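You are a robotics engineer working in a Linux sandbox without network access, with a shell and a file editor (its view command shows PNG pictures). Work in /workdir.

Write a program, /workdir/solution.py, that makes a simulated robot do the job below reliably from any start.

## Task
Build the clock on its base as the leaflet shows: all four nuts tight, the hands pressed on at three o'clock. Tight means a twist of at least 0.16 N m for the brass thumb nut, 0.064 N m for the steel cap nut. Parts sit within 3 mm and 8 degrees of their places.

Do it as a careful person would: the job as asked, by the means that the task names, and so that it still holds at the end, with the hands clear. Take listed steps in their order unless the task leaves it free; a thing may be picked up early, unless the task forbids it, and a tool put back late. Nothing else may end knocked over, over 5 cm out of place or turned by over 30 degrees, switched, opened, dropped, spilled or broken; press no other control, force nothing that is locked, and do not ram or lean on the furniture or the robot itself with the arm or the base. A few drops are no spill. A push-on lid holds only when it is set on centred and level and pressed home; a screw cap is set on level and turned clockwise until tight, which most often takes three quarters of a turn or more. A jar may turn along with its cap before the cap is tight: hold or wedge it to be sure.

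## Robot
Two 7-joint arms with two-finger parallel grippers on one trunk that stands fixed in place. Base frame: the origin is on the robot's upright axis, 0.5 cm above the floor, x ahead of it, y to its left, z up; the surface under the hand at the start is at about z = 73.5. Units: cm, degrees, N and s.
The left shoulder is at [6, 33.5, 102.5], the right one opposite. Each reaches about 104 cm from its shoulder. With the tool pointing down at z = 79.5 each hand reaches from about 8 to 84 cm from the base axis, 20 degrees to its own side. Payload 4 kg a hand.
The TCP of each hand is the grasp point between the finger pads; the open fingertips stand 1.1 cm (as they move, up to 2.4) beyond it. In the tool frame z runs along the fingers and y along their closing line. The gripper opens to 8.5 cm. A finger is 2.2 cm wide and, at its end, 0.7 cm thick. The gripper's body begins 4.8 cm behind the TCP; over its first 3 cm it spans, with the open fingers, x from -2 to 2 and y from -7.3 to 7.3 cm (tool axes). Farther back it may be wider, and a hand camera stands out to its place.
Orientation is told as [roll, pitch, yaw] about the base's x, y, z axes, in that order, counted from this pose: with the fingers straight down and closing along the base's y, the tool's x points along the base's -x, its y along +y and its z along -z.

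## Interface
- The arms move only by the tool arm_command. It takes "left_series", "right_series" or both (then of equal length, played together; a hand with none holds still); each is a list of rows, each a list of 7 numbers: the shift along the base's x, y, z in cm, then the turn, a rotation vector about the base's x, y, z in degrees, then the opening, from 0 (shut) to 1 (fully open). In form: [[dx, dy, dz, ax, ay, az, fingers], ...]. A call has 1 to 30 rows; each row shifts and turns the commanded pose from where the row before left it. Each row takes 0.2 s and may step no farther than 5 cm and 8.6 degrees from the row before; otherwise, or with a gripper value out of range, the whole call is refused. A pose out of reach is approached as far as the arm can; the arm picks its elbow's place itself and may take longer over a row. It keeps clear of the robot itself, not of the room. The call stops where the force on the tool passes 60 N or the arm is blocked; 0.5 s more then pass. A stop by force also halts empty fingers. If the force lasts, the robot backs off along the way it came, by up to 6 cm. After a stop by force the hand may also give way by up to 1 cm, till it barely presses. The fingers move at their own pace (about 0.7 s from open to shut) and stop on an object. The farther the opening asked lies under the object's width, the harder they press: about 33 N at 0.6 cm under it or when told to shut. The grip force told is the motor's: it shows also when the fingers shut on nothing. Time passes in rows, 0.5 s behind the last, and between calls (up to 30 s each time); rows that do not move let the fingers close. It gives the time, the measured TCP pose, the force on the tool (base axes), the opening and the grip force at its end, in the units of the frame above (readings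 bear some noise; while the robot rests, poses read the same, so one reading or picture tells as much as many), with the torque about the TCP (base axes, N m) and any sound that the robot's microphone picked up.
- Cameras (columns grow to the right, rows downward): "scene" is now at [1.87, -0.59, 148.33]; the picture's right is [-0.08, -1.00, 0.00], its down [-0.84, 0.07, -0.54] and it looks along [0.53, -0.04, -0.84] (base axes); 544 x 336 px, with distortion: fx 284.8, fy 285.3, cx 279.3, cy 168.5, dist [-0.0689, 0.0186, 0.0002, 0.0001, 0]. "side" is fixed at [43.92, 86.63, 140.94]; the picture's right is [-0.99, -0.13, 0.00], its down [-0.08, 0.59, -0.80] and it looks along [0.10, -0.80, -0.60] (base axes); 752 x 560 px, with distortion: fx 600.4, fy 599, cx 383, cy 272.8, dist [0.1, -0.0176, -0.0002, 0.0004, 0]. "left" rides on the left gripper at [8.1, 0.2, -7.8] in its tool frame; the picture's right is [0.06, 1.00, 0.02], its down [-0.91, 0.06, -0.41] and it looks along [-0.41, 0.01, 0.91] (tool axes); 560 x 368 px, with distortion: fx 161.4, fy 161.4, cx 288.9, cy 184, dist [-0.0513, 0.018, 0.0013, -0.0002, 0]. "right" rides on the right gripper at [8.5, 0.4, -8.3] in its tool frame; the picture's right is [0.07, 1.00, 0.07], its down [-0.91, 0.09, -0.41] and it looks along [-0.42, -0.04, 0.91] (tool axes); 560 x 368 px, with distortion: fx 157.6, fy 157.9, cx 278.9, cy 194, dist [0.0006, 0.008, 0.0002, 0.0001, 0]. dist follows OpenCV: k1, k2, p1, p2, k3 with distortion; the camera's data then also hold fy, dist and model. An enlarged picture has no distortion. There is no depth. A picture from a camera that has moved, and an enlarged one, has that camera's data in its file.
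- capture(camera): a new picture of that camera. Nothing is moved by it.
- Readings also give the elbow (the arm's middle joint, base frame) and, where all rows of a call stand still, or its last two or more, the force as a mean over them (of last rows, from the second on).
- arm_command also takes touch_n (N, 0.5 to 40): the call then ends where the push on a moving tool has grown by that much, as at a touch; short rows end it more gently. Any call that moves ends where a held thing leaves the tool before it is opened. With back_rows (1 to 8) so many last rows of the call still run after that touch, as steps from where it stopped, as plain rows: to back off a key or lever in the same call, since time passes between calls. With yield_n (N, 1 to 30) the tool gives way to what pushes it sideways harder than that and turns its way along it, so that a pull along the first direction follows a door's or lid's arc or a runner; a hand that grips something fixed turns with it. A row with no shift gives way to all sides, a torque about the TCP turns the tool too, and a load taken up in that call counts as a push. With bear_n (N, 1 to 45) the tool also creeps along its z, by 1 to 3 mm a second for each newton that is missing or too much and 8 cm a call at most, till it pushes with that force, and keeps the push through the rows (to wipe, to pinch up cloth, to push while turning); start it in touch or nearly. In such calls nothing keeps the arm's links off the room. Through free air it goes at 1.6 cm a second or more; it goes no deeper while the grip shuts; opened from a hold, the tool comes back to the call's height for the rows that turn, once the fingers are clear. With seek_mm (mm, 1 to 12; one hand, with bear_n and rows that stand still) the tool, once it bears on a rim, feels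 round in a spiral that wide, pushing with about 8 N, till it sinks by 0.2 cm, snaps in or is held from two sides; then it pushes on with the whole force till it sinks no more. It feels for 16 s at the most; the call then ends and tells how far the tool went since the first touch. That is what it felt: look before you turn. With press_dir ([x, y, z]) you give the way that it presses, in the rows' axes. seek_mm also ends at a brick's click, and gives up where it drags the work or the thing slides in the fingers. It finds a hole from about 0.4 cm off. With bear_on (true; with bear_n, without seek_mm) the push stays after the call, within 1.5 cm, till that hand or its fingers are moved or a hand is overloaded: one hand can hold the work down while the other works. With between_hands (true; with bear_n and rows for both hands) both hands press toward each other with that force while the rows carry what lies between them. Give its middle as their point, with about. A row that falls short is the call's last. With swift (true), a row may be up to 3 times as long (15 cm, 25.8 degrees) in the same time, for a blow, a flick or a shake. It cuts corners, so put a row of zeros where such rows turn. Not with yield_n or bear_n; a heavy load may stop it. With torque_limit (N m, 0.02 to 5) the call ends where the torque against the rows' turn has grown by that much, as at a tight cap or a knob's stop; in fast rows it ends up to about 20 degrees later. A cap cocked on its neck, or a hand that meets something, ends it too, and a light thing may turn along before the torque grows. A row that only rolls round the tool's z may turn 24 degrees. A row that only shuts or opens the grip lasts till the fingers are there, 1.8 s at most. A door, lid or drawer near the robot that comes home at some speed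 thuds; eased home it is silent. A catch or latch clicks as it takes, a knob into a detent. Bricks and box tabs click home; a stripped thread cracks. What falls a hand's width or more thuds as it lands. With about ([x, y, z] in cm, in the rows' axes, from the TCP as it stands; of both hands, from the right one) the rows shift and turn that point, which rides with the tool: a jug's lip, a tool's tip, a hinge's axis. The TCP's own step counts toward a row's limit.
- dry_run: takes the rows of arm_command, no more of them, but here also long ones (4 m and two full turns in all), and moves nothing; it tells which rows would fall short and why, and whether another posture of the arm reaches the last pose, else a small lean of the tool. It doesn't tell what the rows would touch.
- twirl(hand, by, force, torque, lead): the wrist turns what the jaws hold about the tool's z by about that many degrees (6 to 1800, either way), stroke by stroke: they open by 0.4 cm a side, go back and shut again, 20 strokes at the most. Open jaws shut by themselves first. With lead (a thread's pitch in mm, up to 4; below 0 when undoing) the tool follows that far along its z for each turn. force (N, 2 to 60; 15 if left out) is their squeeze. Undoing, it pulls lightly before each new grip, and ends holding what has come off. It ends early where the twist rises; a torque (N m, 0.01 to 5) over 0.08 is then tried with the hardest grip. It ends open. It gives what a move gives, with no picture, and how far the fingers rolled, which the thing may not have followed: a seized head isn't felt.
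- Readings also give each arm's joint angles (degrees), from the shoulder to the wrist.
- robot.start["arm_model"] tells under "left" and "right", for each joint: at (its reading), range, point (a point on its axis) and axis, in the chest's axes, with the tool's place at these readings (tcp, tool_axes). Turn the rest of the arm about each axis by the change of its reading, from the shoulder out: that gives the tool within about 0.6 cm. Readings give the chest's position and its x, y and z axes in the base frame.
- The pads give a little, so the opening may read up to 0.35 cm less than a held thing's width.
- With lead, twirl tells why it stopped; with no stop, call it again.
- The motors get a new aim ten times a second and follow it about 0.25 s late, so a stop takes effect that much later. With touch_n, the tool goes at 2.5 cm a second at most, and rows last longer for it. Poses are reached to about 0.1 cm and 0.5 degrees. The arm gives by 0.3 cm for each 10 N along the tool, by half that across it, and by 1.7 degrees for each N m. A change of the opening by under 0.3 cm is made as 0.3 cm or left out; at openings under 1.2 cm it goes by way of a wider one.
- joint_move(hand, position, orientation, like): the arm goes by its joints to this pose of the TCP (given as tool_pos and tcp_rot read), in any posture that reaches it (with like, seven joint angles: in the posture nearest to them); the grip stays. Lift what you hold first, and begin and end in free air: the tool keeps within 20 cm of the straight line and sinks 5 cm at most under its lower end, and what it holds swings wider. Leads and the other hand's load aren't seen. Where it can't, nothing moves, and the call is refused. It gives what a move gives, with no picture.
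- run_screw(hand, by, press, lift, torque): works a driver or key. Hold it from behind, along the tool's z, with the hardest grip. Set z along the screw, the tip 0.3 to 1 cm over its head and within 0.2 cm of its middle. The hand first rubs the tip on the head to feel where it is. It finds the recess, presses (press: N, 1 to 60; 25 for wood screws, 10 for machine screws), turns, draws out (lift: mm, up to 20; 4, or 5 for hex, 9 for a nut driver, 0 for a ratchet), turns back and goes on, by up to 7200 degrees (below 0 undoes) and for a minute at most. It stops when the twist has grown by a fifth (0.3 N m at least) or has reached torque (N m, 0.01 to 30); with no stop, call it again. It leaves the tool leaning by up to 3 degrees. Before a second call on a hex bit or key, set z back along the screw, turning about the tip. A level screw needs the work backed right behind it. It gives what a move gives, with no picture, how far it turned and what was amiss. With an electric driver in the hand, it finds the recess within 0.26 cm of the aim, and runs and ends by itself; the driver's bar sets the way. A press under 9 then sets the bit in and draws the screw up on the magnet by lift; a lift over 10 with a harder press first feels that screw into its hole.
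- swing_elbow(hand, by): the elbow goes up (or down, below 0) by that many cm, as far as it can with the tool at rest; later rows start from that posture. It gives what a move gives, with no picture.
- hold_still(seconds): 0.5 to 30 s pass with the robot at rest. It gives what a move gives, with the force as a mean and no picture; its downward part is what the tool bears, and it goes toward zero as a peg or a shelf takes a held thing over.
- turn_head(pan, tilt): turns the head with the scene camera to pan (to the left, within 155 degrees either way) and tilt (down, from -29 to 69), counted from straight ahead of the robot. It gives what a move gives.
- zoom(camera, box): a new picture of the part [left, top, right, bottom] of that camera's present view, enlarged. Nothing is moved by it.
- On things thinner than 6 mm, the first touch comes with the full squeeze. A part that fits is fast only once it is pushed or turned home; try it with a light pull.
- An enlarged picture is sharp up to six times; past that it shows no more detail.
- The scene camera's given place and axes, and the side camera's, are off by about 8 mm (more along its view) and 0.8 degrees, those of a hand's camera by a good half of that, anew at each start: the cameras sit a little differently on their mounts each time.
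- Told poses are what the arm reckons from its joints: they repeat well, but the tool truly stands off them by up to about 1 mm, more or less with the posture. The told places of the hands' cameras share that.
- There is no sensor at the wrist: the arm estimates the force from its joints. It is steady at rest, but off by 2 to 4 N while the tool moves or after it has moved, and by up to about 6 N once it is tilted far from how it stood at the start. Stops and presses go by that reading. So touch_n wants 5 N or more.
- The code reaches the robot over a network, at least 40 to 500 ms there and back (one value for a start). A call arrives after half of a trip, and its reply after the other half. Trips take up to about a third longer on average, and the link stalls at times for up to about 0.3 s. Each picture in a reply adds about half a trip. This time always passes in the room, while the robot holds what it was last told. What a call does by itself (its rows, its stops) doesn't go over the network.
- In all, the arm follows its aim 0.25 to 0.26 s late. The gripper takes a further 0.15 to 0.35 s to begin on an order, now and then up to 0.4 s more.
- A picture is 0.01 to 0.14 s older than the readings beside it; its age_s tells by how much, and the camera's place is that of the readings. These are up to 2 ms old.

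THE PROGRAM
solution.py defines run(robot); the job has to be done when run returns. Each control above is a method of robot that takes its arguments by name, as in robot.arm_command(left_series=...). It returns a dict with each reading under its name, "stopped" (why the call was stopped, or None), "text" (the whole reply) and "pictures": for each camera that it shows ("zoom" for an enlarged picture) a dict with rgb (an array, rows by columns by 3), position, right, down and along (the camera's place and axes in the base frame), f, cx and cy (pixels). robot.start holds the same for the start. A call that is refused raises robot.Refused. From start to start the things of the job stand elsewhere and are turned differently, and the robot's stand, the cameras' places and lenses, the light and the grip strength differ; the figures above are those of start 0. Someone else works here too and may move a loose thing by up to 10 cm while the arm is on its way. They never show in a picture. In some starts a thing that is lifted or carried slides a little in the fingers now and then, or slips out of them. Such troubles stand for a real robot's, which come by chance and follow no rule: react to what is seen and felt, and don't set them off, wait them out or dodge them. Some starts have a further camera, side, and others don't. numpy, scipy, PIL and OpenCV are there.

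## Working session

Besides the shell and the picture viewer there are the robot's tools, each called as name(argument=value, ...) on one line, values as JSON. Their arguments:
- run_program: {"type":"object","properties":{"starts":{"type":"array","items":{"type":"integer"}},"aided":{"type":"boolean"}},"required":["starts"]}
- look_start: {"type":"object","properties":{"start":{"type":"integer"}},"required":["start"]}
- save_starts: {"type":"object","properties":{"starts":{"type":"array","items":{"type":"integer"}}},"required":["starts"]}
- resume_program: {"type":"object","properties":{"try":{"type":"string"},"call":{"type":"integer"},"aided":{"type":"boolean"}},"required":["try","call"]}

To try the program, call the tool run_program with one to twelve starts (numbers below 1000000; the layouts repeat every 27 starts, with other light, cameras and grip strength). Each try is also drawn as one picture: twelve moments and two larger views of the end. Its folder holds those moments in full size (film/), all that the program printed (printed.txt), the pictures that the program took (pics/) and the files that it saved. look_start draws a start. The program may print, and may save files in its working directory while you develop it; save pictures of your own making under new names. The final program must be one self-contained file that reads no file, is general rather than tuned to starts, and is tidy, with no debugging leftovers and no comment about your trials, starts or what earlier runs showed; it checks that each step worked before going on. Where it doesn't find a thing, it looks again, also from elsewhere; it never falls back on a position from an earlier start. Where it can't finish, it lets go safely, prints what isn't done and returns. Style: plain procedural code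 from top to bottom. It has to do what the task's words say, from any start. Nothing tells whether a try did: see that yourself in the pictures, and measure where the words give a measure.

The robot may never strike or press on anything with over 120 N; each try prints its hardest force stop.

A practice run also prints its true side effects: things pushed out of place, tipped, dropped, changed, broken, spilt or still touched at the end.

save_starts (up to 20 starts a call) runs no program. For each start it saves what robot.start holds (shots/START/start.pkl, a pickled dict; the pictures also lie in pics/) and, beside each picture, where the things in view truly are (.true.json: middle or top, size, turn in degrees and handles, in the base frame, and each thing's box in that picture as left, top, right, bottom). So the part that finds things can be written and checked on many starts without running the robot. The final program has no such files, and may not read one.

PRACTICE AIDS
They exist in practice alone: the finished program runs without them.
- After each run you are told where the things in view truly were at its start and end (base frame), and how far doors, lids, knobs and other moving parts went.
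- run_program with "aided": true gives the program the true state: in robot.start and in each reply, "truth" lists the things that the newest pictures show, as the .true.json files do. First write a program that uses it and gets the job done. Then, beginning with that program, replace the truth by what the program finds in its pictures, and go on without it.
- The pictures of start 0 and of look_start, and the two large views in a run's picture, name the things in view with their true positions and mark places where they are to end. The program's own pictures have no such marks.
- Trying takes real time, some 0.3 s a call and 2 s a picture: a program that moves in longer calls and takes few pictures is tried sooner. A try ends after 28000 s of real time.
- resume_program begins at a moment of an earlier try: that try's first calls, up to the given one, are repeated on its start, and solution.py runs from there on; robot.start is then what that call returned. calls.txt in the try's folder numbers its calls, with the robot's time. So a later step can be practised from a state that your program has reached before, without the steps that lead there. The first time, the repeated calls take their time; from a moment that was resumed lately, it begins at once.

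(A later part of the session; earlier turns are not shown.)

```bash
cd /workdir && cat src/50_handling.py
```

```text
# ---------------------------------------------------------------- taking a part

LOOSE_DOUBT = [0.2, 0.2, 0.3, 0.03, 0.03, 0.05]


def vantages(job, hand, pose, points, load=NO_LOAD):
    """Tool poses high up and some way off this one, for other lines of sight on the points; the best first."""
    heading = tool_angles(hand, *pose)[0]
    others = [aloft(job, shifted(pose, 9 * about_z(heading + a)[:, 0]), load) for a in (180, 135, 225, 90, 270, 0)]

    def cost(other):
        view = lens(job, hand, other)
        return (max(0.5, strain(hand, *other)) + crowding(room(job.leaflet, other, WIDEST))
                + 3 * screened(job, view, points.mean(0)) - 3 * in_frame(view, points).mean())

    return sorted(others, key=cost)


def fit(views, kind, starts, doubt):
    """The best fit of a part to the views from several starting poses."""
    form = form_of(kind, starts[0])
    score, pose = best_of(refine(views, form, start, doubt, (6, 4, 3, 2, 1.5, 1.2)) for start in starts)
    steady = steadied(kind, pose, starts[0][1], min(2.5, 4 / GRIPS[kind][0]))
    if steady is not pose:
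        score, pose = refine(views, form, steady, [*doubt[:3], 1e-4, 1e-4, doubt[5]])
    return score, by_marks(views[-1], pose, 12) if kind == 'dial' else pose


def outdone(views, kind, score, pose):
    """Whether a part that looks much like this one, or the same wheel turned over, fits better in its place."""
    rivals = [(other, backed_off(pose, GRIPS[other][0] - GRIPS[kind][0]))
              for group in (HANDS, TRAIN) if kind in group for other in group if other != kind]
    rivals += [(kind, chain(pose, (UP * (GRIPS[kind][0] - 0.1), TOOL_DOWN)))] * (kind in TRAIN)
    return any(score < fit(views, other, [backed_off(start, by) for by in (-0.4, 0, 0.4)], LOOSE_DOUBT)[0]
               for other, start in rivals)


def backed_off(pose, by):
    return shifted(pose, -pose[1][:, 2] * by)


def inspect(job, way):
    """Finds the part's exact pose from high up and from just above it; false if it is not where it was."""
    hand, part, kind = way.hand, way.part, way.part.kind
    planned = chain(way.take, inverse(way.hold))
    job.opening[hand] = WIDEST
    travel(job, hand, vantages(job, hand, way.take, bulk(kind, planned))[0])
    score, pose = spot(look_at(job, hand, bulk(kind, planned), 3), kind, planned, 2.5)
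    note('spot', kind, score, off_truth(job, kind, pose))
    if score < 0.2 or lean_of(planned[1]) > 15 and norm(pose[0] - planned[0]) > 1:
        if not part.examined:
            return False
        pose = planned
    high = look_at(job, hand, bulk(kind, pose), 0.8)
    hover = backed_off(shifted(way.take, pose[0] - planned[0]), GRIPS[kind][2] + 2.5)
    job.opening[hand] = way.opening
    travel(job, hand, hover)
    if lower(job, hand, hover[0][2]) > 0.5:
        return False
    low = look_at(job, hand, bulk(kind, shifted(pose, 0.5 * UP)), 1.0)
    top = placed(pose, form_of(kind, pose).edges[:, :3].mean(0))
    rises = np.arange(-0.2, 0.3, 0.1) if part.examined else job.base[0][2] - pose[0][2] + np.arange(-0.2, 1.7, 0.2)
    starts = [shifted(pose, at_height(high, project(high, top), top[2] + rise) - top) for rise in rises]
    score, pose = fit([high, low], kind, starts, LOOSE_DOUBT)
    if outdone([high, low], kind, score, pose):
        note('OUTDONE')
        return False
    part.pose = nearest_like(kind, pose, planned[1])
    note('inspect', kind, score, off_truth(job, kind, pose), 'lean', lean_of(pose[1]), keep=(kind, pose, job.mounts[hand]))
    still_there = agreement(low, form_of(kind, pose), pose) > 0.22
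    confirms = part.examined and norm(pose[0] - planned[0]) < 0.4
    return still_there and score > (0.28 if confirms else 0.4) and part.pose[1][:, 0] @ planned[1][:, 0] > 0.97


def holding(job, way):
    return job.opening[way.hand] == 0 and abs(job.reading[way.hand + '_opening'] + 0.05 - way.width) < 0.35


def in_hand(job, way):
    """Looks at the part between the fingers and corrects its pose in the tool's frame; tells whether it is there."""
    kind, now = way.part.kind, tool(job, way.hand)
    if not holding(job, way):
        return False
    pose = chain(now, way.held)
    view = look_at(job, way.hand, bulk(kind, pose), 0.8)
    ahead, turn = np.cross(UP, now[1][:, 1]), 1e-3 if kind == 'anchor' else 0.02
    slides = np.arange(-0.6, 0.7, 0.15)
    score, seen = fit([view], kind, [shifted(pose, ahead * by) for by in slides], [0.1, 0.1, 1e-3, 0.02, 0.02, turn])
    if norm(seen[0] - pose[0]) > 0.13 or score < 0.45:
        _, sunk = fit([view], kind, [shifted(pose, UP * (by - 0.3)) for by in slides],
                      [0.02, 0.02, 0.3, 0.02, 0.02, turn])
        score, seen = fit([view], kind, [seen, sunk], [0.3, 0.3, 0.3, 0.05, 0.05, turn])
    note('in hand', kind, score, (seen[0] - pose[0]) @ np.column_stack([ahead, now[1][:, 1], UP]), 'lean', lean_of(seen[1]), off_truth(job, kind, seen), job.reading[way.hand + '_opening'], keep=(kind, pose, job.mounts[way.hand], seen))
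    if score > 0.3 and lean_of(pose[1]) < 15:
        way.held = chain(inverse(now), nearest_like(kind, seen, pose[1]))
    return score > 0.25


def take(job, way):
    """Grips the part and lifts it; tells whether it came along."""
    hand, at = way.hand, chain(way.part.pose, way.hold)
    move(job, hand, backed_off(at, GRIPS[way.part.kind][2] + 0.8))
    blocked = shift_by(job, hand, at[0] - tool(job, hand)[0], pace=0.4, touch_n=11)
    miss = (at[0] - tool(job, hand)[0]) @ at[1]
    way.held = shifted(inverse(way.hold), miss * [1, 0, 1])
    if not blocked or norm(miss) < 0.2:
        grip(job, hand, 0)
    note('take', way.part.kind, miss, job.reading[hand + '_opening'], bool(blocked))
    if not holding(job, way):
        grip(job, hand, way.opening)
    shift_by(job, hand, 3 * UP, pace=0.75)
    return in_hand(job, way) if way.put else holding(job, way)


def let_go(job, hand, kind, width):
    grip(job, hand, width + 0.5)
    shift_by(job, hand, UP * (GRIPS[kind][2] + 2.5), pace=1.0)


def lower(job, hand, level, pace=0.5):
    """Lowers the tool to a level, or until what it holds rests on something; gives how far it is still above."""
    stalls = 0
    while stalls < 2:
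        above = tool(job, hand)[0][2] - level
        if above < 0.05 or not shift_by(job, hand, -above * UP, pace=pace, touch_n=8):
            break
        stalls += (above - tool(job, hand)[0][2] + level < 0.1) * (1 + (job.reading[hand + '_force'][2] > 3))
    return tool(job, hand)[0][2] - level


def set_down(job, way):
    """Leaves the held part on bare ground, or else where it was taken; gives its pose there."""
    hand, kind = way.hand, way.part.kind
    rest = way.rest or cheapest(ways_to_set_down(job, way.part, hand, way.hold, way.width))[1] or way.take
    travel(job, hand, rest, load_of(kind, way.hold))
    lower(job, hand, rest[0][2] + 1)
    lower(job, hand, rest[0][2] - 0.05, 0.3)
    pose = chain(tool(job, hand), way.held)
    note('set down', tool_angles(hand, *rest), tool(job, hand)[0] - rest[0], 'lean', lean_of(pose[1]), job.reading[hand + '_opening'])
    let_go(job, hand, kind, way.width + 0.5)
    return pose


def draw_out(job, part):
    """Slides the bridge lengthwise out of a gap that is too narrow for the fingers, by pressing on its leading end."""
    around, ways = obstacles(job, part), []
    for pose in like_poses('bridge', part.pose):
        ahead = placed(inverse(pose), np.vstack([around, job.clutter])) - [21, 0, 1.5]
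        in_way = (abs(ahead) < [9, 1.3, 1.4]).all(1).sum()
        for hand, heading, tilt in product(job.hands, range(0, 360, 90), (0, 20, 35)):
            axes = pose[1] @ tool_axes(heading, tilt)
            track = [(placed(pose, [x, 0, 0.5]) - axes @ [-min(1.1, tilt), 0, fingertip(0)], axes)
                     for x in range(9, 26, 2)]
            cost = max(reach_cost(job, hand, at, NO_LOAD) + crowding(room(around, at, 0)) for at in track)
            ways.append((cost + in_way + tilt / 20, hand, track))
    cost, hand, track = cheapest(ways)
    note('DRAW', cost, hand, tool_angles(hand, *track[0]), track[0][0], track[-1][0])
    if cost < np.inf:
        job.opening[hand] = 0.05
        travel(job, hand, track[0])
        lower(job, hand, track[0][0][2])
        send(job, hand, [STILL] * 4 + rows_through([track[0]] + path(hand, track[0], track[-1], 0.7)), bear_n=12,
             press_dir=[0, 0, -1])
        note('drawn', tool(job, hand)[0] - track[-1][0], job.reading[hand + '_force'])
        shift_by(job, hand, 4 * UP)


# ---------------------------------------------------------------- setting a part on its pin

def seat_of(step):
    return np.array([*PINS[step.pin][:2], step.home]), about_z(step.direction)


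def locate_base(job, hand, goal, kind=None, held=None):
    """Finds the base anew from the pins near a tool pose, seen from two places or more."""
    load = load_of(kind, inverse(held)) if held else NO_LOAD
    fitted = [name for name, _ in job.fitted]
    names = ['centre', 'three', 'nine', 'bell'] + ['barrel', 'third', 'escape', 'anchor'] * ('bridge' not in fitted)
    names += ['one', 'five', 'seven', 'eleven'] * ('dial' not in fitted)
    if kind not in ('bridge', 'dial'):
        names = sorted(names, key=lambda name: norm((pin_tip(job.base, name) - goal[0])[:2]))[:6]
    tips = np.array([pin_tip(job.base, name) for name in names])
    first, *others = vantages(job, hand, goal, tips, load)
    sightings = []
    for station in (first, aloft(job, goal, load), *(other for other in others if strain(hand, *other) < np.inf)):
        travel(job, hand, station, load)
        if held and not holding(job, job.way):
            break
        wide = lens(job, hand)
        free = cdist(project(wide, tips), project(wide, placed(tool(job, hand), load))).min(1) > 12
        sightings += sight_pins(job, hand, job.base, [name for name, seen in zip(names, free) if seen], 0.6)
        if station is not first and len(sightings) >= 4:
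            _, base, misses = adjust(sightings, job.mounts[hand], job.base, MOUNT_DOUBT / 1000, [0.5, 0.5, 0.1, 3])
            note('locate', len(sightings), np.percentile(misses, [50, 75, 100]), base[0] - job.base[0], off_truth(job, 'base', base))
            if (misses < 0.1).sum() >= max(4, 0.6 * len(misses)):
                job.base = base
                return True
    return False


def settle(job, hand, held, target, lever=0.0, slack=0.0):
    """Brings the held part right over a pose. The arm leaves out tiny steps, so each rides on a hop."""
    for attempt in range(10):
        now = chain(tool(job, hand), held)
        shift = (target[0] - now[0]) * [1, 1, 0]
        turn = np.clip(wrap(bearing(target[1][:, 0]) - bearing(now[1][:, 0])), -8, 8) * (lever > 0)
        miss = norm(shift) + abs(np.radians(turn)) * lever / 2
        if miss < 0.025 + 0.005 * attempt + slack:
            break
        gain = 0.5 if attempt and miss < 0.15 else min(1, 2 / miss)
        goal = chain((now[0] + gain * shift + 0.3 * UP, about_z(gain * turn) @ now[1]), inverse(held))
        if send(job, hand, np.round(rows_through([tool(job, hand), goal, shifted(goal, -0.3 * UP)]) + [STILL], 4)):
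            break
    note('settle', attempt, miss, turn)


def thread_on(job, way, tip):
    """Brings the held part to the pose in which it meets the tip of its pin, and onto the pin."""
    hand = way.hand
    for attempt in range(4):
        lower(job, hand, chain(tip, inverse(way.held))[0][2] + 0.3)
        if not in_hand(job, way):
            return False
        settle(job, hand, way.held, tip, {'bridge': 11.8, 'dial': 6.6}.get(way.part.kind, 0))
        level = chain(tip, inverse(way.held))[0][2]
        felt = ''
        if lower(job, hand, level - 0.55, 0.15) > 0.25 and attempt:
            felt = send(job, hand, [STILL] * 3, bear_n=8, seek_mm=3.5, press_dir=[0, 0, -1]) or ''
        depth = level - tool(job, hand)[0][2]
        note('gate', attempt, -depth, job.reading[hand + '_force'])
        if depth > (0.12 if 'two sides' in felt else 0.3):
            return True
        if depth > -0.6:
            way.held = shifted(way.held, tool(job, hand)[1][2] * min(depth + 0.05, 0))
        shift_by(job, hand, 0.5 * UP)
    return False


def rock(job, way, deg):
    """Rocks the held part about its axis under a light push, so that its holes find their pins."""
    part = chain(tool(job, way.hand), way.held)
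    poses = [chain(turned(part, deg * k / 2), inverse(way.held)) for k in (0, 1, 2, 1, 0, -1, -2, -1, 0)]
    send(job, way.hand, rows_through(poses), bear_n=6, press_dir=[0, 0, -1])


def set_on(job, step, way):
    """Threads the held part on its pin and lowers it; false if it is lost on the way or has been lifted off again."""
    hand, kind = way.hand, step.kind
    if not locate_base(job, hand, way.put, kind, way.held) or not in_hand(job, way):
        return False
    seat = nearest_like(kind, chain(job.base, seat_of(step)), chain(way.put, way.held)[1])
    target = leaning(seat, way.hold, way.lean)
    above = aloft(job, chain(target, inverse(way.held)), load_of(kind, inverse(way.held)))
    move(job, hand, above)
    if thread_on(job, way, shifted(target, UP * (step.entry - step.home))):
        level = chain(target, inverse(way.held))[0][2] + (way.drop or -0.1)
        for deg in (1, 1, 1.6, 2.4):
            if lower(job, hand, level, 0.3) < 0.4 or kind not in ('bridge', 'dial'):
                break
            note('ROCK', tool(job, hand)[0][2] - level)
            rock(job, way, deg)
        note('lowered', tool(job, hand)[0][2] - level, way.drop, job.reading[hand + '_force'], job.reading[hand + '_opening'])
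        return True
    for _ in range(3):
        if holding(job, way) and not shift_by(job, hand, UP * (above[0] - tool(job, hand)[0]), 0.5, touch_n=7):
            return False
    return True


def seen_on_pin(views, step, seat):
    """The pose in which the views show the part on its pin, or None."""
    form = SHAPES[step.kind]
    poses = [shifted(turned(seat, turn), UP * rise) for rise in np.arange(0, step.entry - step.home + 0.1, 0.2)
             for turn in (range(-24, 25, 3) if step.kind in POINTERS else [0])]
    starts = ranked((np.mean([search(view, form, pose, 0.1)[0] for view in views]), pose) for pose in poses)
    score, pose = fit(views, step.kind, [pose for _, pose in starts[:12]], [0.05, 0.05, 0.2, 0.02, 0.02, 0.05])
    pose = nearest_like(step.kind, pose, seat[1])
    note('seated', step.kind, len(views), score, pose[0] - seat[0], bearing(pose[1][:, 0] @ seat[1]), 'true', off_truth(None, step.kind, seat))
    return pose if score > 0.3 and norm((pose[0] - seat[0])[:2]) < 0.5 else None


def check_seat(job, step, rise=0.0, askew=4.5):
    """Looks at the part on its pin; gives its pose, if seen, and whether it points right and is `rise` above home."""
    hand, seat = job.at_work, chain(job.base, seat_of(step))
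    points = bulk(step.kind, shifted(seat, 0.3 * UP))
    views = [look_at(job, hand, points, 1)]
    move(job, hand, aloft(job, tool(job, hand)))
    job.opening[hand] = WIDEST
    travel(job, hand, vantages(job, hand, tool(job, hand), points)[0])
    for second_look in (False, True):
        views += views_round(job, points, 1.5) if second_look else [look_at(job, hand, points, 1)]
        pose = seen_on_pin(views, step, seat)
        if pose and -0.45 < pose[0][2] - seat[0][2] < rise + 0.27 and abs(bearing(pose[1][:, 0] @ seat[1])) < askew:
            return pose, True
    return pose, False


def press_home(job, step, way):
    """Presses a clock hand down by its hub, with the fingertips astride the arbor, until it snaps on."""
    hand, axes = way.hand, way.put[1]
    hub = shifted(chain(job.base, seat_of(step)), UP * (GRIPS[step.kind][0] + 0.45))
    held = np.array([-min(1.1, tool_angles(hand, *way.put)[1] / 8), 0, fingertip(0.7)]), axes.T @ hub[1]
    job.opening[hand] = 2.0
    travel(job, hand, chain(hub, inverse(held)))
    lower(job, hand, chain(hub, inverse(held))[0][2])
    settle(job, hand, held, hub)
    grip(job, hand, 0.7)
    for force in (12, 22, 32, 40):
        if 'snap' not in job.heard and job.reading[hand + '_opening'] < 1.1:
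            shift_by(job, hand, -UP * (0.6 + 0.04 * force), pace=0.15, touch_n=force)
            note('press', force, chain(tool(job, hand), held)[0] - hub[0] + 0.45 * UP, job.heard, job.reading[hand + '_opening'], job.reading[hand + '_force'])
    shift_by(job, hand, 1.2 * UP)
    let_go(job, hand, step.kind, 1.5)
```

```bash
cd /workdir && cat src/60_nuts.py src/90_run.py
```

```text
# ---------------------------------------------------------------- nuts

def plan_strokes(job, step):
    """The hand, the hold, and the nut's direction at the start of a stroke with the stroke's length."""
    around, seat = obstacles(job), chain(job.base, seat_of(step))
    ways = []
    for (cost, hold), hand in product(holds(step.kind), job.hands):
        turns = azimuth(hand, seat[0]) + np.arange(153, -154, -9)
        costs = np.array([reach_cost(job, hand, pose, load_of(step.kind, hold))
                          + crowding(room(around, pose, GRIPS[step.kind][1] + 0.8))
                          for pose in (chain((seat[0], about_z(turn)), hold) for turn in turns)])
        ways += [(cost + costs[first:last + 1].max() + 45 / (last - first) + 0.2 * (hand != job.at_work),
                  (hand, hold, turns[first], turns[first] - turns[last]))
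                 for first in range(len(turns)) for last in range(first + 2, len(turns))]
    if cheapest(ways)[0] == np.inf:
        raise GiveUp(f'there is no room to turn the {step.kind}')
    return cheapest(ways)[1]


def twist(job, hand, nut):
    """The torque on the tool about the nut's axis."""
    lever = (tool(job, hand)[0] - nut[0]) / 100
    return job.reading[hand + '_moment'][2] + np.cross(lever, job.reading[hand + '_force'])[2]


def stroke(job, hand, hold, nut, deg, sink):
    """Grips the nut, turns it clockwise, lets go and turns back; gives the twist that letting go took away."""
    pace = 20 if norm(hold[0][:2]) < 0.01 and sink else 8.2

    def arc(start, end):
        return [chain(shifted(turned(nut, -turn), -UP * sink * max(turn, start) / deg), hold)
                for turn in np.linspace(start, end, int(abs(end - start) / pace) + 2)]

    wide = job.opening[hand]
    settle(job, hand, inverse(hold), nut, slack=0.03)
    job.opening[hand] = 0
    stopped = send(job, hand, [STILL] + rows_through(arc(0, deg)) + [STILL])
    done = tool_angles(hand, *chain(nut, hold))[0] - tool_angles(hand, *tool(job, hand))[0]
    borne = twist(job, hand, nut)
    note('stroke', round(deg), round(done), job.reading[hand + '_opening'], job.reading[hand + '_force'], job.reading[hand + '_grasp_force'])
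    grip(job, hand, wide)
    borne -= twist(job, hand, nut)
    note('twist', borne)
    send(job, hand, rows_through([tool(job, hand)] + arc(done, 0)) + [STILL])
    return 0.0 if stopped else borne


def bears_twist(job, hand, hold, nut, length, needed):
    """Turns the nut on in short strokes until it has borne its twist, which peaks where the fingers climb a corner.

    Single readings scatter, so the most promising stroke is repeated and judged by its mean."""
    twists = {deg: [stroke(job, hand, hold, nut, deg, 0)] for deg in np.linspace(min(45, length), 7.5, 6)}
    for _ in range(18):
        deg = max(twists, key=lambda by: np.mean(twists[by][-3:]) + 0.1 / np.sqrt(len(twists[by])))
        twists[deg].append(stroke(job, hand, hold, nut, deg, 0))
        if np.mean(twists[deg][-3:]) > needed + 0.035:
            return True
    return False


def screw_down(job, step, rise):
    """Runs the nut down by `rise` and tightens it; tells whether it bore its twist."""
    hand, hold, first, length = plan_strokes(job, step)
    note('strokes', hand, tool_angles(hand, *hold)[1], inverse(hold)[0], first, length)
    job.opening[hand] = GRIPS[step.kind][1] + 0.8
    locate_base(job, hand, chain((chain(job.base, seat_of(step))[0], about_z(first)), hold))
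    home = chain(job.base, seat_of(step))[0], about_z(first)
    travel(job, hand, chain(home, hold))
    lower(job, hand, chain(home, hold)[0][2] + rise)
    sink = PITCH * length / 360
    for height in np.arange(rise, 0, -sink):
        stroke(job, hand, hold, shifted(home, UP * height), length * min(1.0, height / sink + 0.1), sink)
    tight = bears_twist(job, hand, hold, home, length, TWIST[step.kind])
    let_go(job, hand, step.kind, GRIPS[step.kind][1] + 0.3)
    return tight


def tighten(job, step):
    rise, home = THREAD, False
    for _ in range(3):
        tight = screw_down(job, step, rise)
        pose, home = check_seat(job, step)
        note('TIGHT', tight, home)
        if tight and home:
            return
        rise = np.clip(pose[0][2] - job.base[0][2] - step.home, 0, THREAD) if pose else 0
    if not home:
        raise GiveUp(f'the {step.kind} does not run down its thread')
    job.faults.append(f'a {step.kind} is as tight as the fingers can make it, but its twist reads too low')


# ---------------------------------------------------------------- the job

def choose(job, step):
    """The way to take a part for this step to its pin, or else to a better place."""
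    for attempt in range(3):
        if attempt or all(part.kind != step.kind for part in job.loose):
            search_for(job, step.kind)
        ways = [plan(job, part, part.pose, step) for part in job.loose if part.kind == step.kind]
        best = min(ways, key=lambda way: way.cost)
        for limit in (6, np.inf):
            way = best if best.cost < limit else relay(job, best.part, step, limit - 1)
            if way:
                return way
        if step.kind == 'bridge' and best.part.examined:
            draw_out(job, best.part)
    raise GiveUp(f'the {step.kind} cannot be gripped where it lies')


def bring(job, step):
    """One attempt to fetch a part and leave it on its pin; tells whether it sits there as it should."""
    job.way = way = choose(job, step)
    note('==', step.kind, step.pin, 'direct' if way.put else 'RELAY', way.hand, way.cost, tool_angles(way.hand, *way.take), tool_angles(way.hand, *(way.put or way.rest))[:2], way.width, way.opening)
    job.heard = ''
    arrived = inspect(job, way) and take(job, way) and way.put and set_on(job, step, way)
    job.loose, job.lost_at = [part for part in job.loose if part is not way.part], tool(job, way.hand)[0]
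    pose, sits = None, False
    if arrived:
        let_go(job, way.hand, step.kind, way.width)
        pose, sits = check_seat(job, step, THREAD + 0.1 if step.kind in TWIST else 0.3 * (step.kind in HANDS))
    elif laden(job):
        score, pose = examine(job, step.kind, set_down(job, way))
        pose = pose if score > 0.33 else None
    if pose is None:
        note('LOST', step.kind)
        search_for(job, step.kind)
    elif not sits:
        enter(job, step.kind, pose)
    return sits


def laden(job):
    """Whether the working hand holds a part. Fingers that have lost it and shut on something else let go."""
    hand = job.at_work
    if not hand or job.opening[hand] > 0 or grip(job, hand, 0) < 0.1:
        return False
    if not holding(job, job.way) and room(obstacles(job, job.way.part), tool(job, hand), 0) < 0.2:
        grip(job, hand, job.way.opening)
    return job.opening[hand] == 0


def press_on(job, step):
    for _ in range(3):
        if 'snap' not in job.heard:
            press_home(job, step, job.way)
    signs = 'snap' in job.heard, check_seat(job, step, askew=8)[1]
    if not any(signs):
        raise GiveUp(f'the {step.kind} is not pressed home')
    if not all(signs):
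        job.faults.append(f'the {step.kind} may be loose or askew')


def prepare(robot):
    job = SimpleNamespace(robot=robot, reading=robot.start, opening=dict.fromkeys(SIDE, WIDEST), at_work=None,
                          mounts={camera: np.zeros(6) for camera in (*SIDE, 'scene')}, ways_round=(0, 180),
                          leaflet=np.zeros((0, 3)), hands=[], fitted=[], loose=[], faults=[], way=None, heard='')
    job.base = about_z(robot.start['head pan, tilt'][0]) @ [60, 0, 73.5], LEVEL
    job.reds = dict.fromkeys(job.mounts, 1.0)
    job.lenses = {hand: camera_of(make_view(robot.start['pictures'][hand], np.zeros(6))) for hand in SIDE}
    job.brackets = {hand: chain(inverse(tool(job, hand)), job.lenses[hand].told) for hand in SIDE}
    return job


def get_bearings(job):
    for hand in SIDE:
        straighten(job, hand)
    job.base = find_base(job)
    job.lost_at = job.base[0]
    survey(job, [])
    job.hands = [hand for hand in sorted(SIDE, key=lambda side: SIDE[side] * job.base[0][1]) if calibrate(job, hand)]
    if not job.hands:
        raise GiveUp("the hands' cameras do not show the pins of the base")
    park(job)
    align_scene_camera(job)
    survey(job, [step.kind for step in STEPS])


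def assemble(job):
    for step in STEPS[len(job.fitted):]:
        note('state', len(job.fitted), keep=snapshot(job))
        if not any(bring(job, step) for _ in range(10)):
            raise GiveUp(f'the {step.kind} could not be set on its pin')
        if step.kind in TWIST:
            tighten(job, step)
        if step.kind in HANDS:
            press_on(job, step)
        job.fitted.append((step.kind, seat_of(step)))
        if step.kind in (*TWIST, *HANDS) and not keep_anchor_straight(job) and step is STEPS[-1]:
            job.faults.append('the anchor is askew')


def retire(job):
    """Leaves the hands empty and clear of the work."""
    if laden(job):
        set_down(job, job.way)
    park(job)


def run(robot):
    job = prepare(robot)
    try:
        get_bearings(job)
        assemble(job)
    except (GiveUp, robot.Refused) as reason:
        job.faults += [str(reason), 'still to be fitted: ' + ', '.join(step.kind for step in STEPS[len(job.fitted):])]
    with suppress(robot.Refused):
        retire(job)
    print('The clock is not finished: ' + '; '.join(job.faults) + '.' if job.faults else 'The clock is built.')
```

```bash
cd /workdir && cat dev/up.py; ls runs/041_start356; ls runs/041_start356/pics | wc -l; ls runs/041_start356/pics | tail -150 | grep png | tr '\n' ' '; sed -n 1230,1400p runs/041_start356/calls.txt | awk '{printf "%s:%s:%s ", $1,$2,substr($4,1,3)}'; cat runs/041_start356/printed.txt
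```

```text
# up.py RUN_START a-b[,..] [cols] [scale]: pictures of a tidy (unlogged) try by call number
import sys; sys.path.insert(0,'/workdir/dev')
from lg import *
d=folder(sys.argv[1]); C=[l.split() for l in open(d+'/calls.txt') if l[0].isdigit()]
files=sorted(glob.glob(d+'/pics/*.png'),key=lambda f:int(os.path.basename(f).split('_')[0]))
need=[int(c[0]) for c in C if c[3] in('zoom','capture')]
M=dict(zip(need[::-1],files[::-1])); idx=[]
for a in sys.argv[2].split(','):
    lo,_,hi=a.partition('-'); idx+=[i for i in range(int(lo),int(hi or lo)+1) if i in M]
sheet([np.array(Image.open(M[i]).convert('RGB')) for i in idx],'/tmp/a.png',int(sys.argv[3]),float(sys.argv[4]),idx); print(len(idx))
calls.txt
film
film.png
pics
printed.txt
solution.py
1056
463_zoom.png 464_zoom.png 465_zoom.png 466_zoom.png 467_zoom.png 470_zoom.png 479_zoom.png 483_zoom.png 485_zoom.png 486_zoom.png 487_zoom.png 488_zoom.png 489_zoom.png 491_zoom.png 492_zoom.png 493_zoom.png 494_zoom.png 495_zoom.png 496_zoom.png 564_zoom.png 567_zoom.png 569_zoom.png 574_zoom.png 575_zoom.png 578_zoom.png 583_zoom.png 586_zoom.png 587_zoom.png 588_zoom.png 589_zoom.png 590_zoom.png 592_zoom.png 593_zoom.png 594_zoom.png 595_zoom.png 596_zoom.png 599_zoom.png 613_zoom.png 616_zoom.png 618_zoom.png 619_zoom.png 620_zoom.png 621_zoom.png 622_zoom.png 624_zoom.png 625_zoom.png 626_zoom.png 627_zoom.png 756_zoom.png 759_zoom.png 766_zoom.png 768_zoom.png 769_zoom.png 772_zoom.png 777_zoom.png 780_zoom.png 781_zoom.png 782_zoom.png 783_zoom.png 784_zoom.png 786_zoom.png 787_zoom.png 788_zoom.png 789_zoom.png 792_zoom.png 797_zoom.png 800_zoom.png 806_zoom.png 807_zoom.png 808_zoom.png 809_zoom.png 811_zoom.png 812_zoom.png 813_zoom.png 814_zoom.png 1230:1951.4:arm 1231:1952.6:arm 1232:1969.5:arm 1233:1971.1:arm 1234:1972.5:arm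 1235:1973.6:arm 1236:1975.3:arm 1237:1975.4:zoo 1238:1976.5:arm 1239:1979.1:arm 1240:1979.2:zoo 1241:1981.1:arm 1242:1981.2:zoo 1243:1983.4:arm 1244:1983.4:zoo 1245:1985.7:arm 1246:1985.7:zoo 1247:1992.4:arm 1248:1993.5:tur 1249:1993.5:cap 1250:1993.6:zoo 1251:1998.5:zoo 1252:1999.3:zoo 1253:1999.7:zoo 1254:1999.9:zoo 1255:2000.3:zoo 1256:2000.8:zoo 1257:2001.4:zoo 1258:2001.9:zoo 1259:2002.3:zoo 1260:2002.5:zoo 1261:2003.2:zoo 1262:2010.5:arm 1263:2011.5:arm 1264:2011.5:zoo 1265:2013.3:arm 1266:2013.4:zoo 1267:2015.0:arm 1268:2015.0:zoo 1269:2022.8:arm 1270:2023.9:arm 1271:2024.0:zoo 1272:2031.5:arm 1273:2033.0:arm 1274:2033.1:zoo 1275:2039.7:arm 1276:2039.7:zoo 1277:2048.0:arm 1278:2048.8:arm 1279:2048.8:zoo 1280:2050.6:arm 1281:2050.6:zoo 1282:2052.4:arm 1283:2052.4:zoo 1284:2059.5:arm 1285:2061.5:arm 1286:2067.8:arm 1287:2067.8:zoo 1288:2070.1:arm 1289:2070.1:zoo 1290:2072.8:arm 1291:2072.9:zoo 1292:2080.6:arm 1293:2080.7:zoo 1294:2082.6:arm 1295:2082.7:zoo 1296:2085.4:arm 1297:2085.5:zoo 1298:2098.5:arm 1299:2099.6:tur 1300:2099.7:cap 1301:2099.7:zoo 1302:2104.6:zoo 1303:2105.3:zoo 1304:2105.8:zoo 1305:2106.2:zoo 1306:2106.5:zoo 1307:2106.9:zoo 1308:2107.5:zoo 1309:2108.0:zoo 1310:2108.4:zoo 1311:2108.6:zoo 1312:2109.2:zoo 1313:2115.8:arm 1314:2115.8:zoo 1315:2117.8:arm 1316:2117.8:zoo 1317:2120.0:arm 1318:2120.0:zoo 1319:2127.0:arm 1320:2127.0:zoo 1321:2129.9:arm 1322:2129.9:zoo 1323:2132.3:arm 1324:2132.3:zoo 1325:2140.3:arm 1326:2141.3:arm 1327:2143.9:joi 1328:2150.5:arm 1329:2151.3:arm 1330:2151.3:zoo 1331:2153.1:arm 1332:2153.1:zoo 1333:2155.5:arm 1334:2155.5:zoo 1335:2160.5:arm 1336:2160.5:zoo 1337:2162.5:arm 1338:2162.6:zoo 1339:2164.7:arm 1340:2164.8:zoo 1341:2172.5:arm 1342:2172.6:zoo 1343:2174.2:arm 1344:2174.2:zoo 1345:2176.6:arm 1346:2176.6:zoo 1347:2180.3:arm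 1348:2180.3:zoo 1349:2188.5:arm 1350:2191.6:arm 1351:2198.5:arm 1352:2198.5:zoo 1353:2201.0:arm 1354:2201.0:zoo 1355:2203.6:arm 1356:2203.7:zoo 1357:2205.9:arm 1358:2205.9:zoo 1359:2207.9:arm 1360:2208.0:zoo 1361:2210.0:arm 1362:2210.0:zoo 1363:2214.6:arm 1364:2214.6:zoo 1365:2217.0:arm 1366:2217.0:zoo 1367:2220.0:arm 1368:2220.1:zoo 1369:2226.3:arm 1370:2226.4:zoo 1371:2229.2:arm 1372:2229.2:zoo 1373:2231.2:arm 1374:2231.3:zoo 1375:2236.4:arm 1376:2236.5:zoo 1377:2238.5:arm 1378:2238.5:zoo 1379:2240.7:arm 1380:2240.7:zoo 1381:2247.2:arm 1382:2247.2:zoo 1383:2250.2:arm 1384:2250.2:zoo 1385:2252.6:arm 1386:2252.6:zoo 1387:2274.5:arm 1388:2275.6:tur 1389:2275.6:cap 1390:2275.7:zoo 1391:2280.8:zoo 1392:2281.4:zoo 1393:2281.7:zoo 1394:2282.2:zoo 1395:2282.7:zoo 1396:2282.9:zoo 1397:2283.4:zoo 1398:2283.9:zoo 1399:2284.3:zoo 1400:2284.5:zoo The clock is not finished: the cap nut cannot be gripped where it lies; still to be fitted: cap nut.
```

```bash
cd /workdir && cat src/40_survey.py; cat dev/mk.sh; cat dev/x_now.py
```

```text
# ---------------------------------------------------------------- the table

def shrunk(mask, by):
    return cv2.erode(np.uint8(mask), np.ones((2 * by + 1,) * 2)) > 0


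def grown(mask, by):
    return ~shrunk(~mask, by)


def blank_table(base):
    """A grid of half centimetres round the base, with masks for what is known of its points."""
    local = grid(0, 45, 85, 0.5)
    nothing = np.zeros(local.shape[:2], bool)
    return SimpleNamespace(points=placed((base[0], about_z(bearing(base[0]))), local), bare=nothing, seen=nothing,
                           typical=(abs(local[..., 0]) < 15) & (abs(abs(local[..., 1]) - 31) < 14),
                           wanted=norm(local / [34, 60, 1], 4, -1) < 1)


def chart(table, view):
    """Marks the bare table top that a view shows, and the table's outline; gives the points that are new in it."""
    pixels = project(view, table.points)
    shown = (sample(view.clear, pixels) > 0.99) & (sight(view, pixels)[..., 2] < -0.45)
    new, typical = shown & ~table.seen, shown & table.typical
    if typical.any():
        colour = sample(cv2.GaussianBlur(np.log(view.rgb.astype(np.float32) + 6), (0, 0), 0.8), pixels)
        tone = colour @ np.array([[0.15, 1, 0], [0, -1, 0.6], [0, 0, -0.6]], np.float32)
        plain = shown & (norm(tone - np.median(tone[typical], 0), axis=-1) < 0.1)
        plain &= cv2.morphologyEx(colour, cv2.MORPH_GRADIENT, np.ones((2, 2))).max(-1) < 0.09
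        _, labels = cv2.connectedComponents(np.uint8(grown(shrunk(plain, 1), 1)))
        large = np.flatnonzero(np.bincount(labels[typical])[1:] > 0.1 * typical.sum()) + 1
        table.bare = table.typical = table.bare | new & np.isin(labels, large)
    if not table.bare.any():
        raise GiveUp('the table top is not to be made out')
    hull = cv2.convexHull(cv2.findNonZero(np.uint8(table.bare)))
    table.within = cv2.fillConvexPoly(np.zeros(new.shape, np.uint8), hull, 1) > 0
    table.seen = table.seen | shrunk(shown, 6)
    return new


def blind_spot(table):
    """The middle of the largest patch on or by the table that no view has shown or been aimed at, if there is one."""
    depth = cv2.distanceTransform(np.uint8(table.wanted & grown(table.within, 20) & ~table.seen), cv2.DIST_L2, 3)
    place = table.points[np.unravel_index(depth.argmax(), depth.shape)]
    table.wanted &= norm(table.points - place, axis=-1) > 8
    return place if depth.max() > 6 else None


def covered(view, things, points, rim):
    """Which points show within `rim` pixels of one of the things, each given by points on it."""
    mask = np.zeros(view.size[::-1], np.float32)
    for thing in things:
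        hull = cv2.convexHull(project(view, thing).round().astype(np.int32))
        cv2.polylines(cv2.fillConvexPoly(mask, hull, 1), [hull], True, 1, 2 * rim + 1)
    return sample(mask, project(view, points)) > 0.5


def by_marks(view, pose, span):
    """The dial's pose, turned by up to `span` degrees to fit its hour ticks and the red mark on its y axis."""
    turns = np.arange(-span, span, 0.15)
    ticks = np.array([about_z(90 + 30 * hour) @ [r, 0, 1.5] for hour in range(12) for r in (7.38, 7.48, 7.58)])
    pixels = project(view, placed(pose, [ticks @ about_z(turn).T for turn in turns]))
    colour = sample(cv2.GaussianBlur(np.log(view.rgb.astype(np.float32) + 6), (0, 0), 1.0), pixels)
    seen = sample(cv2.erode(view.clear, np.ones((9, 9))), pixels) > 0.99
    dark = np.clip(np.median(colour[seen, 1]) - colour[..., 1], -0.2, 0.8) * seen
    red = (colour[..., 0] - colour[..., 1]) * seen
    score = dark[:, 3:].sum(1) / (seen[:, 3:].sum(1) + 1) + np.minimum(red[:, :3], 0.5).mean(1)
    return pose[0], pose[1] @ about_z(turns[score.argmax()])


def spot(view, kind, pose, reach):
    """Finds a part within `reach` of a pose, however it is turned if it stands upright; gives (score, pose)."""
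    form = form_of(kind, pose)
    poses = [shifted(stance, pose[0]) for stance in form.stances] if lean_of(pose[1]) < 1 else [pose]
    score, pose = best_of(search(view, form, start, reach) for start in poses)
    _, pose = refine([view], form, pose, [0.1, 0.1, 1e-3, 1e-4, 1e-4, 0.04])
    return score, by_marks(view, pose, 180) if kind == 'dial' else pose


def apart(kind, pose, things):
    return all(cdist(bulk(kind, pose)[:, :2], placed(other, SHAPES[name].patches[0][1])[:, :2]).min() > 0.4
               for name, other in things)


def fixtures(job):
    return [points for points in (bulk('base', job.base), job.leaflet) if len(points)]


def weighed(job, view, kind, hints):
    """Hints of a lost part count for less where a known thing shows, and far from where it was lost."""
    clock = np.vstack([bulk('base', job.base)] + [pin_tip(job.base, name) for name in PINS])
    known = [clock, *fixtures(job), *(bulk(part.kind, part.pose) for part in job.loose)]
    places = np.array([middle_of(kind, pose) for _, pose in hints] + [job.lost_at])
    weights = 0.6 + 0.4 * np.exp(-(norm((places - job.lost_at)[:, :2], axis=1) / 20) ** 2)
    weights *= np.where(covered(view, known, places, 1), 0.5, 1)
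    return [(score * weight, pose) for (score, pose), weight in zip(hints, weights) if score > 0.2]


def candidates(job, table, view, share, kinds, missing):
    """For each kind, the (score, pose) of what looks like it in a view's share of the table."""
    camera, known, results = job.at_work or 'scene', fixtures(job), {kind: [] for kind in (*kinds, missing)}
    coarse = table.points[::16, ::16][(table.within & grown(share, 8))[::16, ::16]]
    for kind in {'bridge', 'dial'} & set(results):
        results[kind] = scan(view, SHAPES[kind], coarse + 1.2 * UP * (kind == 'bridge'), 5.5)
        if kind != missing:
            best = ranked((hint for hint in results[kind] if not covered(view, known, [hint[1][0]], 0)), 0.25)[:1]
            results[kind] = [spot(look_at(job, camera, bulk(kind, pose), 2), kind, pose, 1.5) for _, pose in best]
    known += [bulk('bridge', pose) for score, pose in results.get('bridge', []) if score > 0.5]
    busy = share & grown(shrunk(table.within, 2) & ~table.bare & grown(table.seen, 5), 3)
    cells = table.points[::6, ::6][busy[::6, ::6] & ~covered(view, known, table.points[::6, ::6] + UP, 0)]
    small = [kind for kind in SMALL_PARTS if kind in results]
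    for close, group in close_ups(job, camera, cells, 4, 20) if small else ():
        for kind in small:
            results[kind] += scan(close, FALLEN[kind] if kind == missing else SHAPES[kind], cells[group], 2.1)
    return results


def find_leaflet(job, table, view):
    score, pose = best_of(scan(view, SHAPES['leaflet'], table.points[::16, ::16][table.within[::16, ::16]], 5))
    note('table', score, pose and pose[0])
    if score > (0.3 if len(job.leaflet) else 0.15):
        job.leaflet = placed(pose, np.vstack([leaflet_border(inset) for inset in np.arange(0, 14, 2)])[:, :3])


def look_over(job, kinds, pan, missing):
    """Charts the table by the scene camera, and its blind spots by the hands'; gives each (view, share, candidates)."""
    park(job)
    view = look_round(job, pan)
    if missing:
        follow_base(job)
    table = blank_table(job.base)
    share = chart(table, view)
    find_leaflet(job, table, view)
    sights = [(view, share, candidates(job, table, view, share, kinds, missing))]
    while job.hands and len(sights) < 6 and (place := blind_spot(table)) is not None:
        view = view_from_above(job, place, place[None], 99)
        share = chart(table, view)
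        note('blind', place, job.at_work, share.sum(), keep=(table.points[::2, ::2], table.bare[::2, ::2]))
        sights.append((view, share, candidates(job, table, view, share, kinds, missing)))
    return table, sights


def survey(job, kinds, pan=0, missing=None):
    """Maps the table: the leaflet, the upright parts of these kinds, clutter and bare ground.

    Gives (score, pose) for whatever else looks like the missing kind, however it lies."""
    (table, sights), found = look_over(job, kinds, pan, missing), []
    for kind in ('bridge', 'dial', *SMALL_PARTS):
        hints = [(*hint, view) for view, _, results in sights for hint in results.get(kind, [])]
        for _, pose, view in ranked(hints, 0.28):
            wanted = sum(name == kind for name, _ in found) < kinds.count(kind)
            if wanted and apart(kind, pose, found) and not covered(view, fixtures(job), [pose[0] + UP], 0):
                found.append((kind, pose))
                note('survey', kind, round(_, 2), pose[0], off_truth(job, kind, pose))
    job.loose = [SimpleNamespace(kind=kind, pose=pose, examined=False) for kind, pose in found]
    known = fixtures(job) + [bulk(*thing) for thing in found]
    explained = np.any([share & covered(view, known, table.points, 3) for view, share, _ in sights], 0)
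    job.clutter = table.points[table.within & ~table.bare & ~explained] + UP
    job.bare = table.points[::6, ::6][cv2.distanceTransform(np.uint8(table.bare), cv2.DIST_L2, 3)[::6, ::6] > 7]
    return [hint for view, _, results in sights for hint in weighed(job, view, missing, results[missing])]


def view_from_above(job, place, points, rim):
    """A view of the points from over a place, by the hand that gets there best."""
    stations = {hand: lookout(job, hand, place, 0, 15) for hand in job.hands}
    hand = min(job.hands, key=lambda side: stations[side][0] + (side != job.at_work))
    job.opening[hand] = WIDEST
    travel(job, hand, stations[hand][1])
    return look_at(job, hand, points, rim)


def views_round(job, points, rim):
    """Views of the points from three sides, by the hand that gets there best."""
    stations = {hand: [lookout(job, hand, points.mean(0), 0, 15, offset) for offset in ((2, 13), (-14, 0), (2, -13))]
                for hand in job.hands}
    hand = min(job.hands, key=lambda side: sum(min(cost, 40) for cost, _ in stations[side]) + (side != job.at_work))
    job.opening[hand], views = WIDEST, []
    for _, pose in stations[hand]:
        travel(job, hand, pose)
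        views.append(look_at(job, hand, points, rim))
    return views


def examine(job, kind, pose):
    """Has a close look near a pose for a loose part, however it lies; gives (score, pose).

    Another part that the map has in its place, and that fits the views worse, is taken off the map."""
    form, middle = FALLEN[kind], middle_of(kind, pose)
    on_clock = (abs(placed(inverse(job.base), middle)[:2]) < [19, 13]).all()
    views = views_round(job, np.vstack([bulk(kind, pose), bulk(kind, pose) + 4 * on_clock * UP]), 3.5)

    def poses(stances, heights):
        return [shifted(stance, np.append((middle - middle_of(kind, stance))[:2], job.base[0][2] + height))
                for stance in stances for height in heights]

    score, pose = recognise(views, form, poses(form.stances, [0.4]), 3)
    if score < 0.5 and on_clock:
        propped = poses(form.stances + form.propped, (0.4, 2.5, 5, 7.5))
        score, pose = best_of([(score, pose), recognise(views, form, propped, 3)])
    for pair in combinations(views, 2) if score < 0.33 else ():
        pair_score, seen = recognise(pair, form, poses(form.stances, [0.4]) + [pose], 3)
        score, pose = best_of([(score, pose), (pair_score - 0.12, seen)])
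    pose = steadied(kind, pose, LEVEL, 3)
    pose = by_marks(views[0], pose, 180) if kind == 'dial' else pose
    gap = bulk(kind, pose)[:, 2].min() - job.base[0][2]
    fitted = any(norm(middle_of(name, chain(job.base, seat)) - middle_of(kind, pose)) < 1.3
                 for name, seat in job.fitted if name in TWIST or name in HANDS and kind in HANDS)
    job.loose = [part for part in job.loose if part.kind == kind or norm(part.pose[0] - pose[0]) > 1
                 or score < max(0.33, recognise(views, FALLEN[part.kind], [part.pose], 3)[0] + 0.05)]
    note('examine', kind, score, 'lean', lean_of(pose[1]), 'gap', gap, pose[0], off_truth(job, kind, pose), keep=(kind, pose, dict(job.mounts)))
    return score * (gap > -0.7 and not fitted), shifted(pose, -UP * min(gap, 0))


def enter(job, kind, pose):
    """Adds an examined part to the map."""
    job.loose.append(SimpleNamespace(kind=kind, pose=pose, examined=True))
    job.clutter = job.clutter[~covered(lens(job, 'scene'), [bulk(kind, pose)], job.clutter - UP, 3)]


def sweep(job, kind):
    """Looks by the hands' cameras on and beside the base, where the scene camera's view is poor."""
    results = []
    for place in placed(job.base, [(x, y, 1) for x, y in ((-10, 7), (10, 7), (10, -7), (-10, -7))]):
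        cells = placed((place, job.base[1]), grid(0, 9, 6, 3).reshape(-1, 3))
        view = view_from_above(job, place, cells, 4)
        results += weighed(job, view, kind, scan(view, FALLEN[kind], cells, 2.1))
    return results


def search_for(job, kind):
    """Maps the table anew, and examines what may be parts of this kind until they are found."""
    kinds = [step.kind for step in STEPS[len(job.fitted):]]
    for pan in 2 * (0, None, 30, -30):
        hints = sweep(job, kind) if pan is None else survey(job, [name for name in kinds if name != kind], pan, kind)
        tried, seen = [] if pan == 0 else tried, []
        for _, pose in ranked(hints):
            if sum(score > 0.5 for score, _ in seen) == kinds.count(kind) or len(seen) == kinds.count(kind) + 4:
                break
            if all(norm(middle_of(kind, pose) - place) > 2.5 for place in tried):
                tried.append(middle_of(kind, pose))
                seen.append(examine(job, kind, pose))
        for _, pose in ranked(seen, 0.33)[:kinds.count(kind)]:
            if all(norm(pose[0] - part.pose[0]) > 1 for part in job.loose):
                enter(job, kind, pose)
        if any(part.kind == kind for part in job.loose):
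            return
    raise GiveUp(f'the {kind} is not to be found')


#!/bin/bash
# mk.sh            -> dev solution;  mk.sh RUN STEP [extra.py] -> resume version (prints the call number)
cd /workdir
if [ -z "$1" ]; then cat src/*.py dev/wrap.py > solution.py; else
python3 - "$1" "$2" "$3" <<'P'
import sys; sys.path.insert(0,'/workdir/dev')
from lg import *
import zlib,base64
K=[k for k in pickle.load(open(folder(sys.argv[1])+'/kept.pkl','rb')) if k[1]=='state' and len(pickle.loads(k[2])['fitted'])==int(sys.argv[2].split(':')[0])]
n,_,blob=K[int((sys.argv[2]+':0').split(':')[1])]
s=''.join(open(f).read() for f in sorted(glob.glob('src/*.py')))+(open(sys.argv[3]).read() if sys.argv[3] else '')
s+=f'''
def run(robot):
    import pickle,zlib,base64
    job=SimpleNamespace(**pickle.loads(zlib.decompress(base64.b64decode({base64.b64encode(zlib.compress(blob))!r}))),robot=robot)
    job.hands=getattr(job,'hands',list(SIDE)); assemble(job); retire(job)
'''+open('dev/wrap.py').read()
open('solution.py','w').write(s); print('resume',os.path.basename(folder(sys.argv[1])),'call',n)
P
fi
python3 -c "import solution"

_assemble = assemble
def assemble(job):
    job.reading = job.robot.hold_still(seconds=0.5)
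    job.at_work = None
    job.loose = [p for p in job.loose if p.kind != STEPS[len(job.fitted)].kind]
    job.lost_at = np.array([46, 17, 75.])
    _assemble(job)
```

```bash
cd /workdir && sed -n 1190,1250p runs/041_start356/calls.txt | awk '{printf "%s:%s:%s ", $1,$2,substr($4,1,3)}'; python3 dev/up.py 41_356 1195-1247 5 0.5
```

```text
1190:1879.7:zoo 1191:1882.0:arm 1192:1882.1:zoo 1193:1882.3:zoo 1194:1882.5:zoo 1195:1882.6:zoo 1196:1883.7:arm 1197:1885.0:arm 1198:1885.1:zoo 1199:1886.3:arm 1200:1887.5:arm 1201:1889.5:arm 1202:1890.4:arm 1203:1890.5:zoo 1204:1891.7:arm 1205:1892.9:arm 1206:1894.0:arm 1207:1895.2:arm 1208:1896.9:arm 1209:1913.7:arm 1210:1914.6:arm 1211:1914.7:zoo 1212:1915.9:arm 1213:1917.1:arm 1214:1918.2:arm 1215:1919.4:arm 1216:1920.5:arm 1217:1921.7:arm 1218:1922.8:arm 1219:1924.0:arm 1220:1925.1:arm 1221:1926.3:arm 1222:1927.6:arm 1223:1944.6:arm 1224:1945.5:arm 1225:1945.6:zoo 1226:1946.8:arm 1227:1948.0:arm 1228:1949.1:arm 1229:1950.3:arm 1230:1951.4:arm 1231:1952.6:arm 1232:1969.5:arm 1233:1971.1:arm 1234:1972.5:arm 1235:1973.6:arm 1236:1975.3:arm 1237:1975.4:zoo 1238:1976.5:arm 1239:1979.1:arm 1240:1979.2:zoo 1241:1981.1:arm 1242:1981.2:zoo 1243:1983.4:arm 1244:1983.4:zoo 1245:1985.7:arm 1246:1985.7:zoo 1247:1992.4:arm 1248:1993.5:tur 1249:1993.5:cap 1250:1993.6:zoo 10
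```

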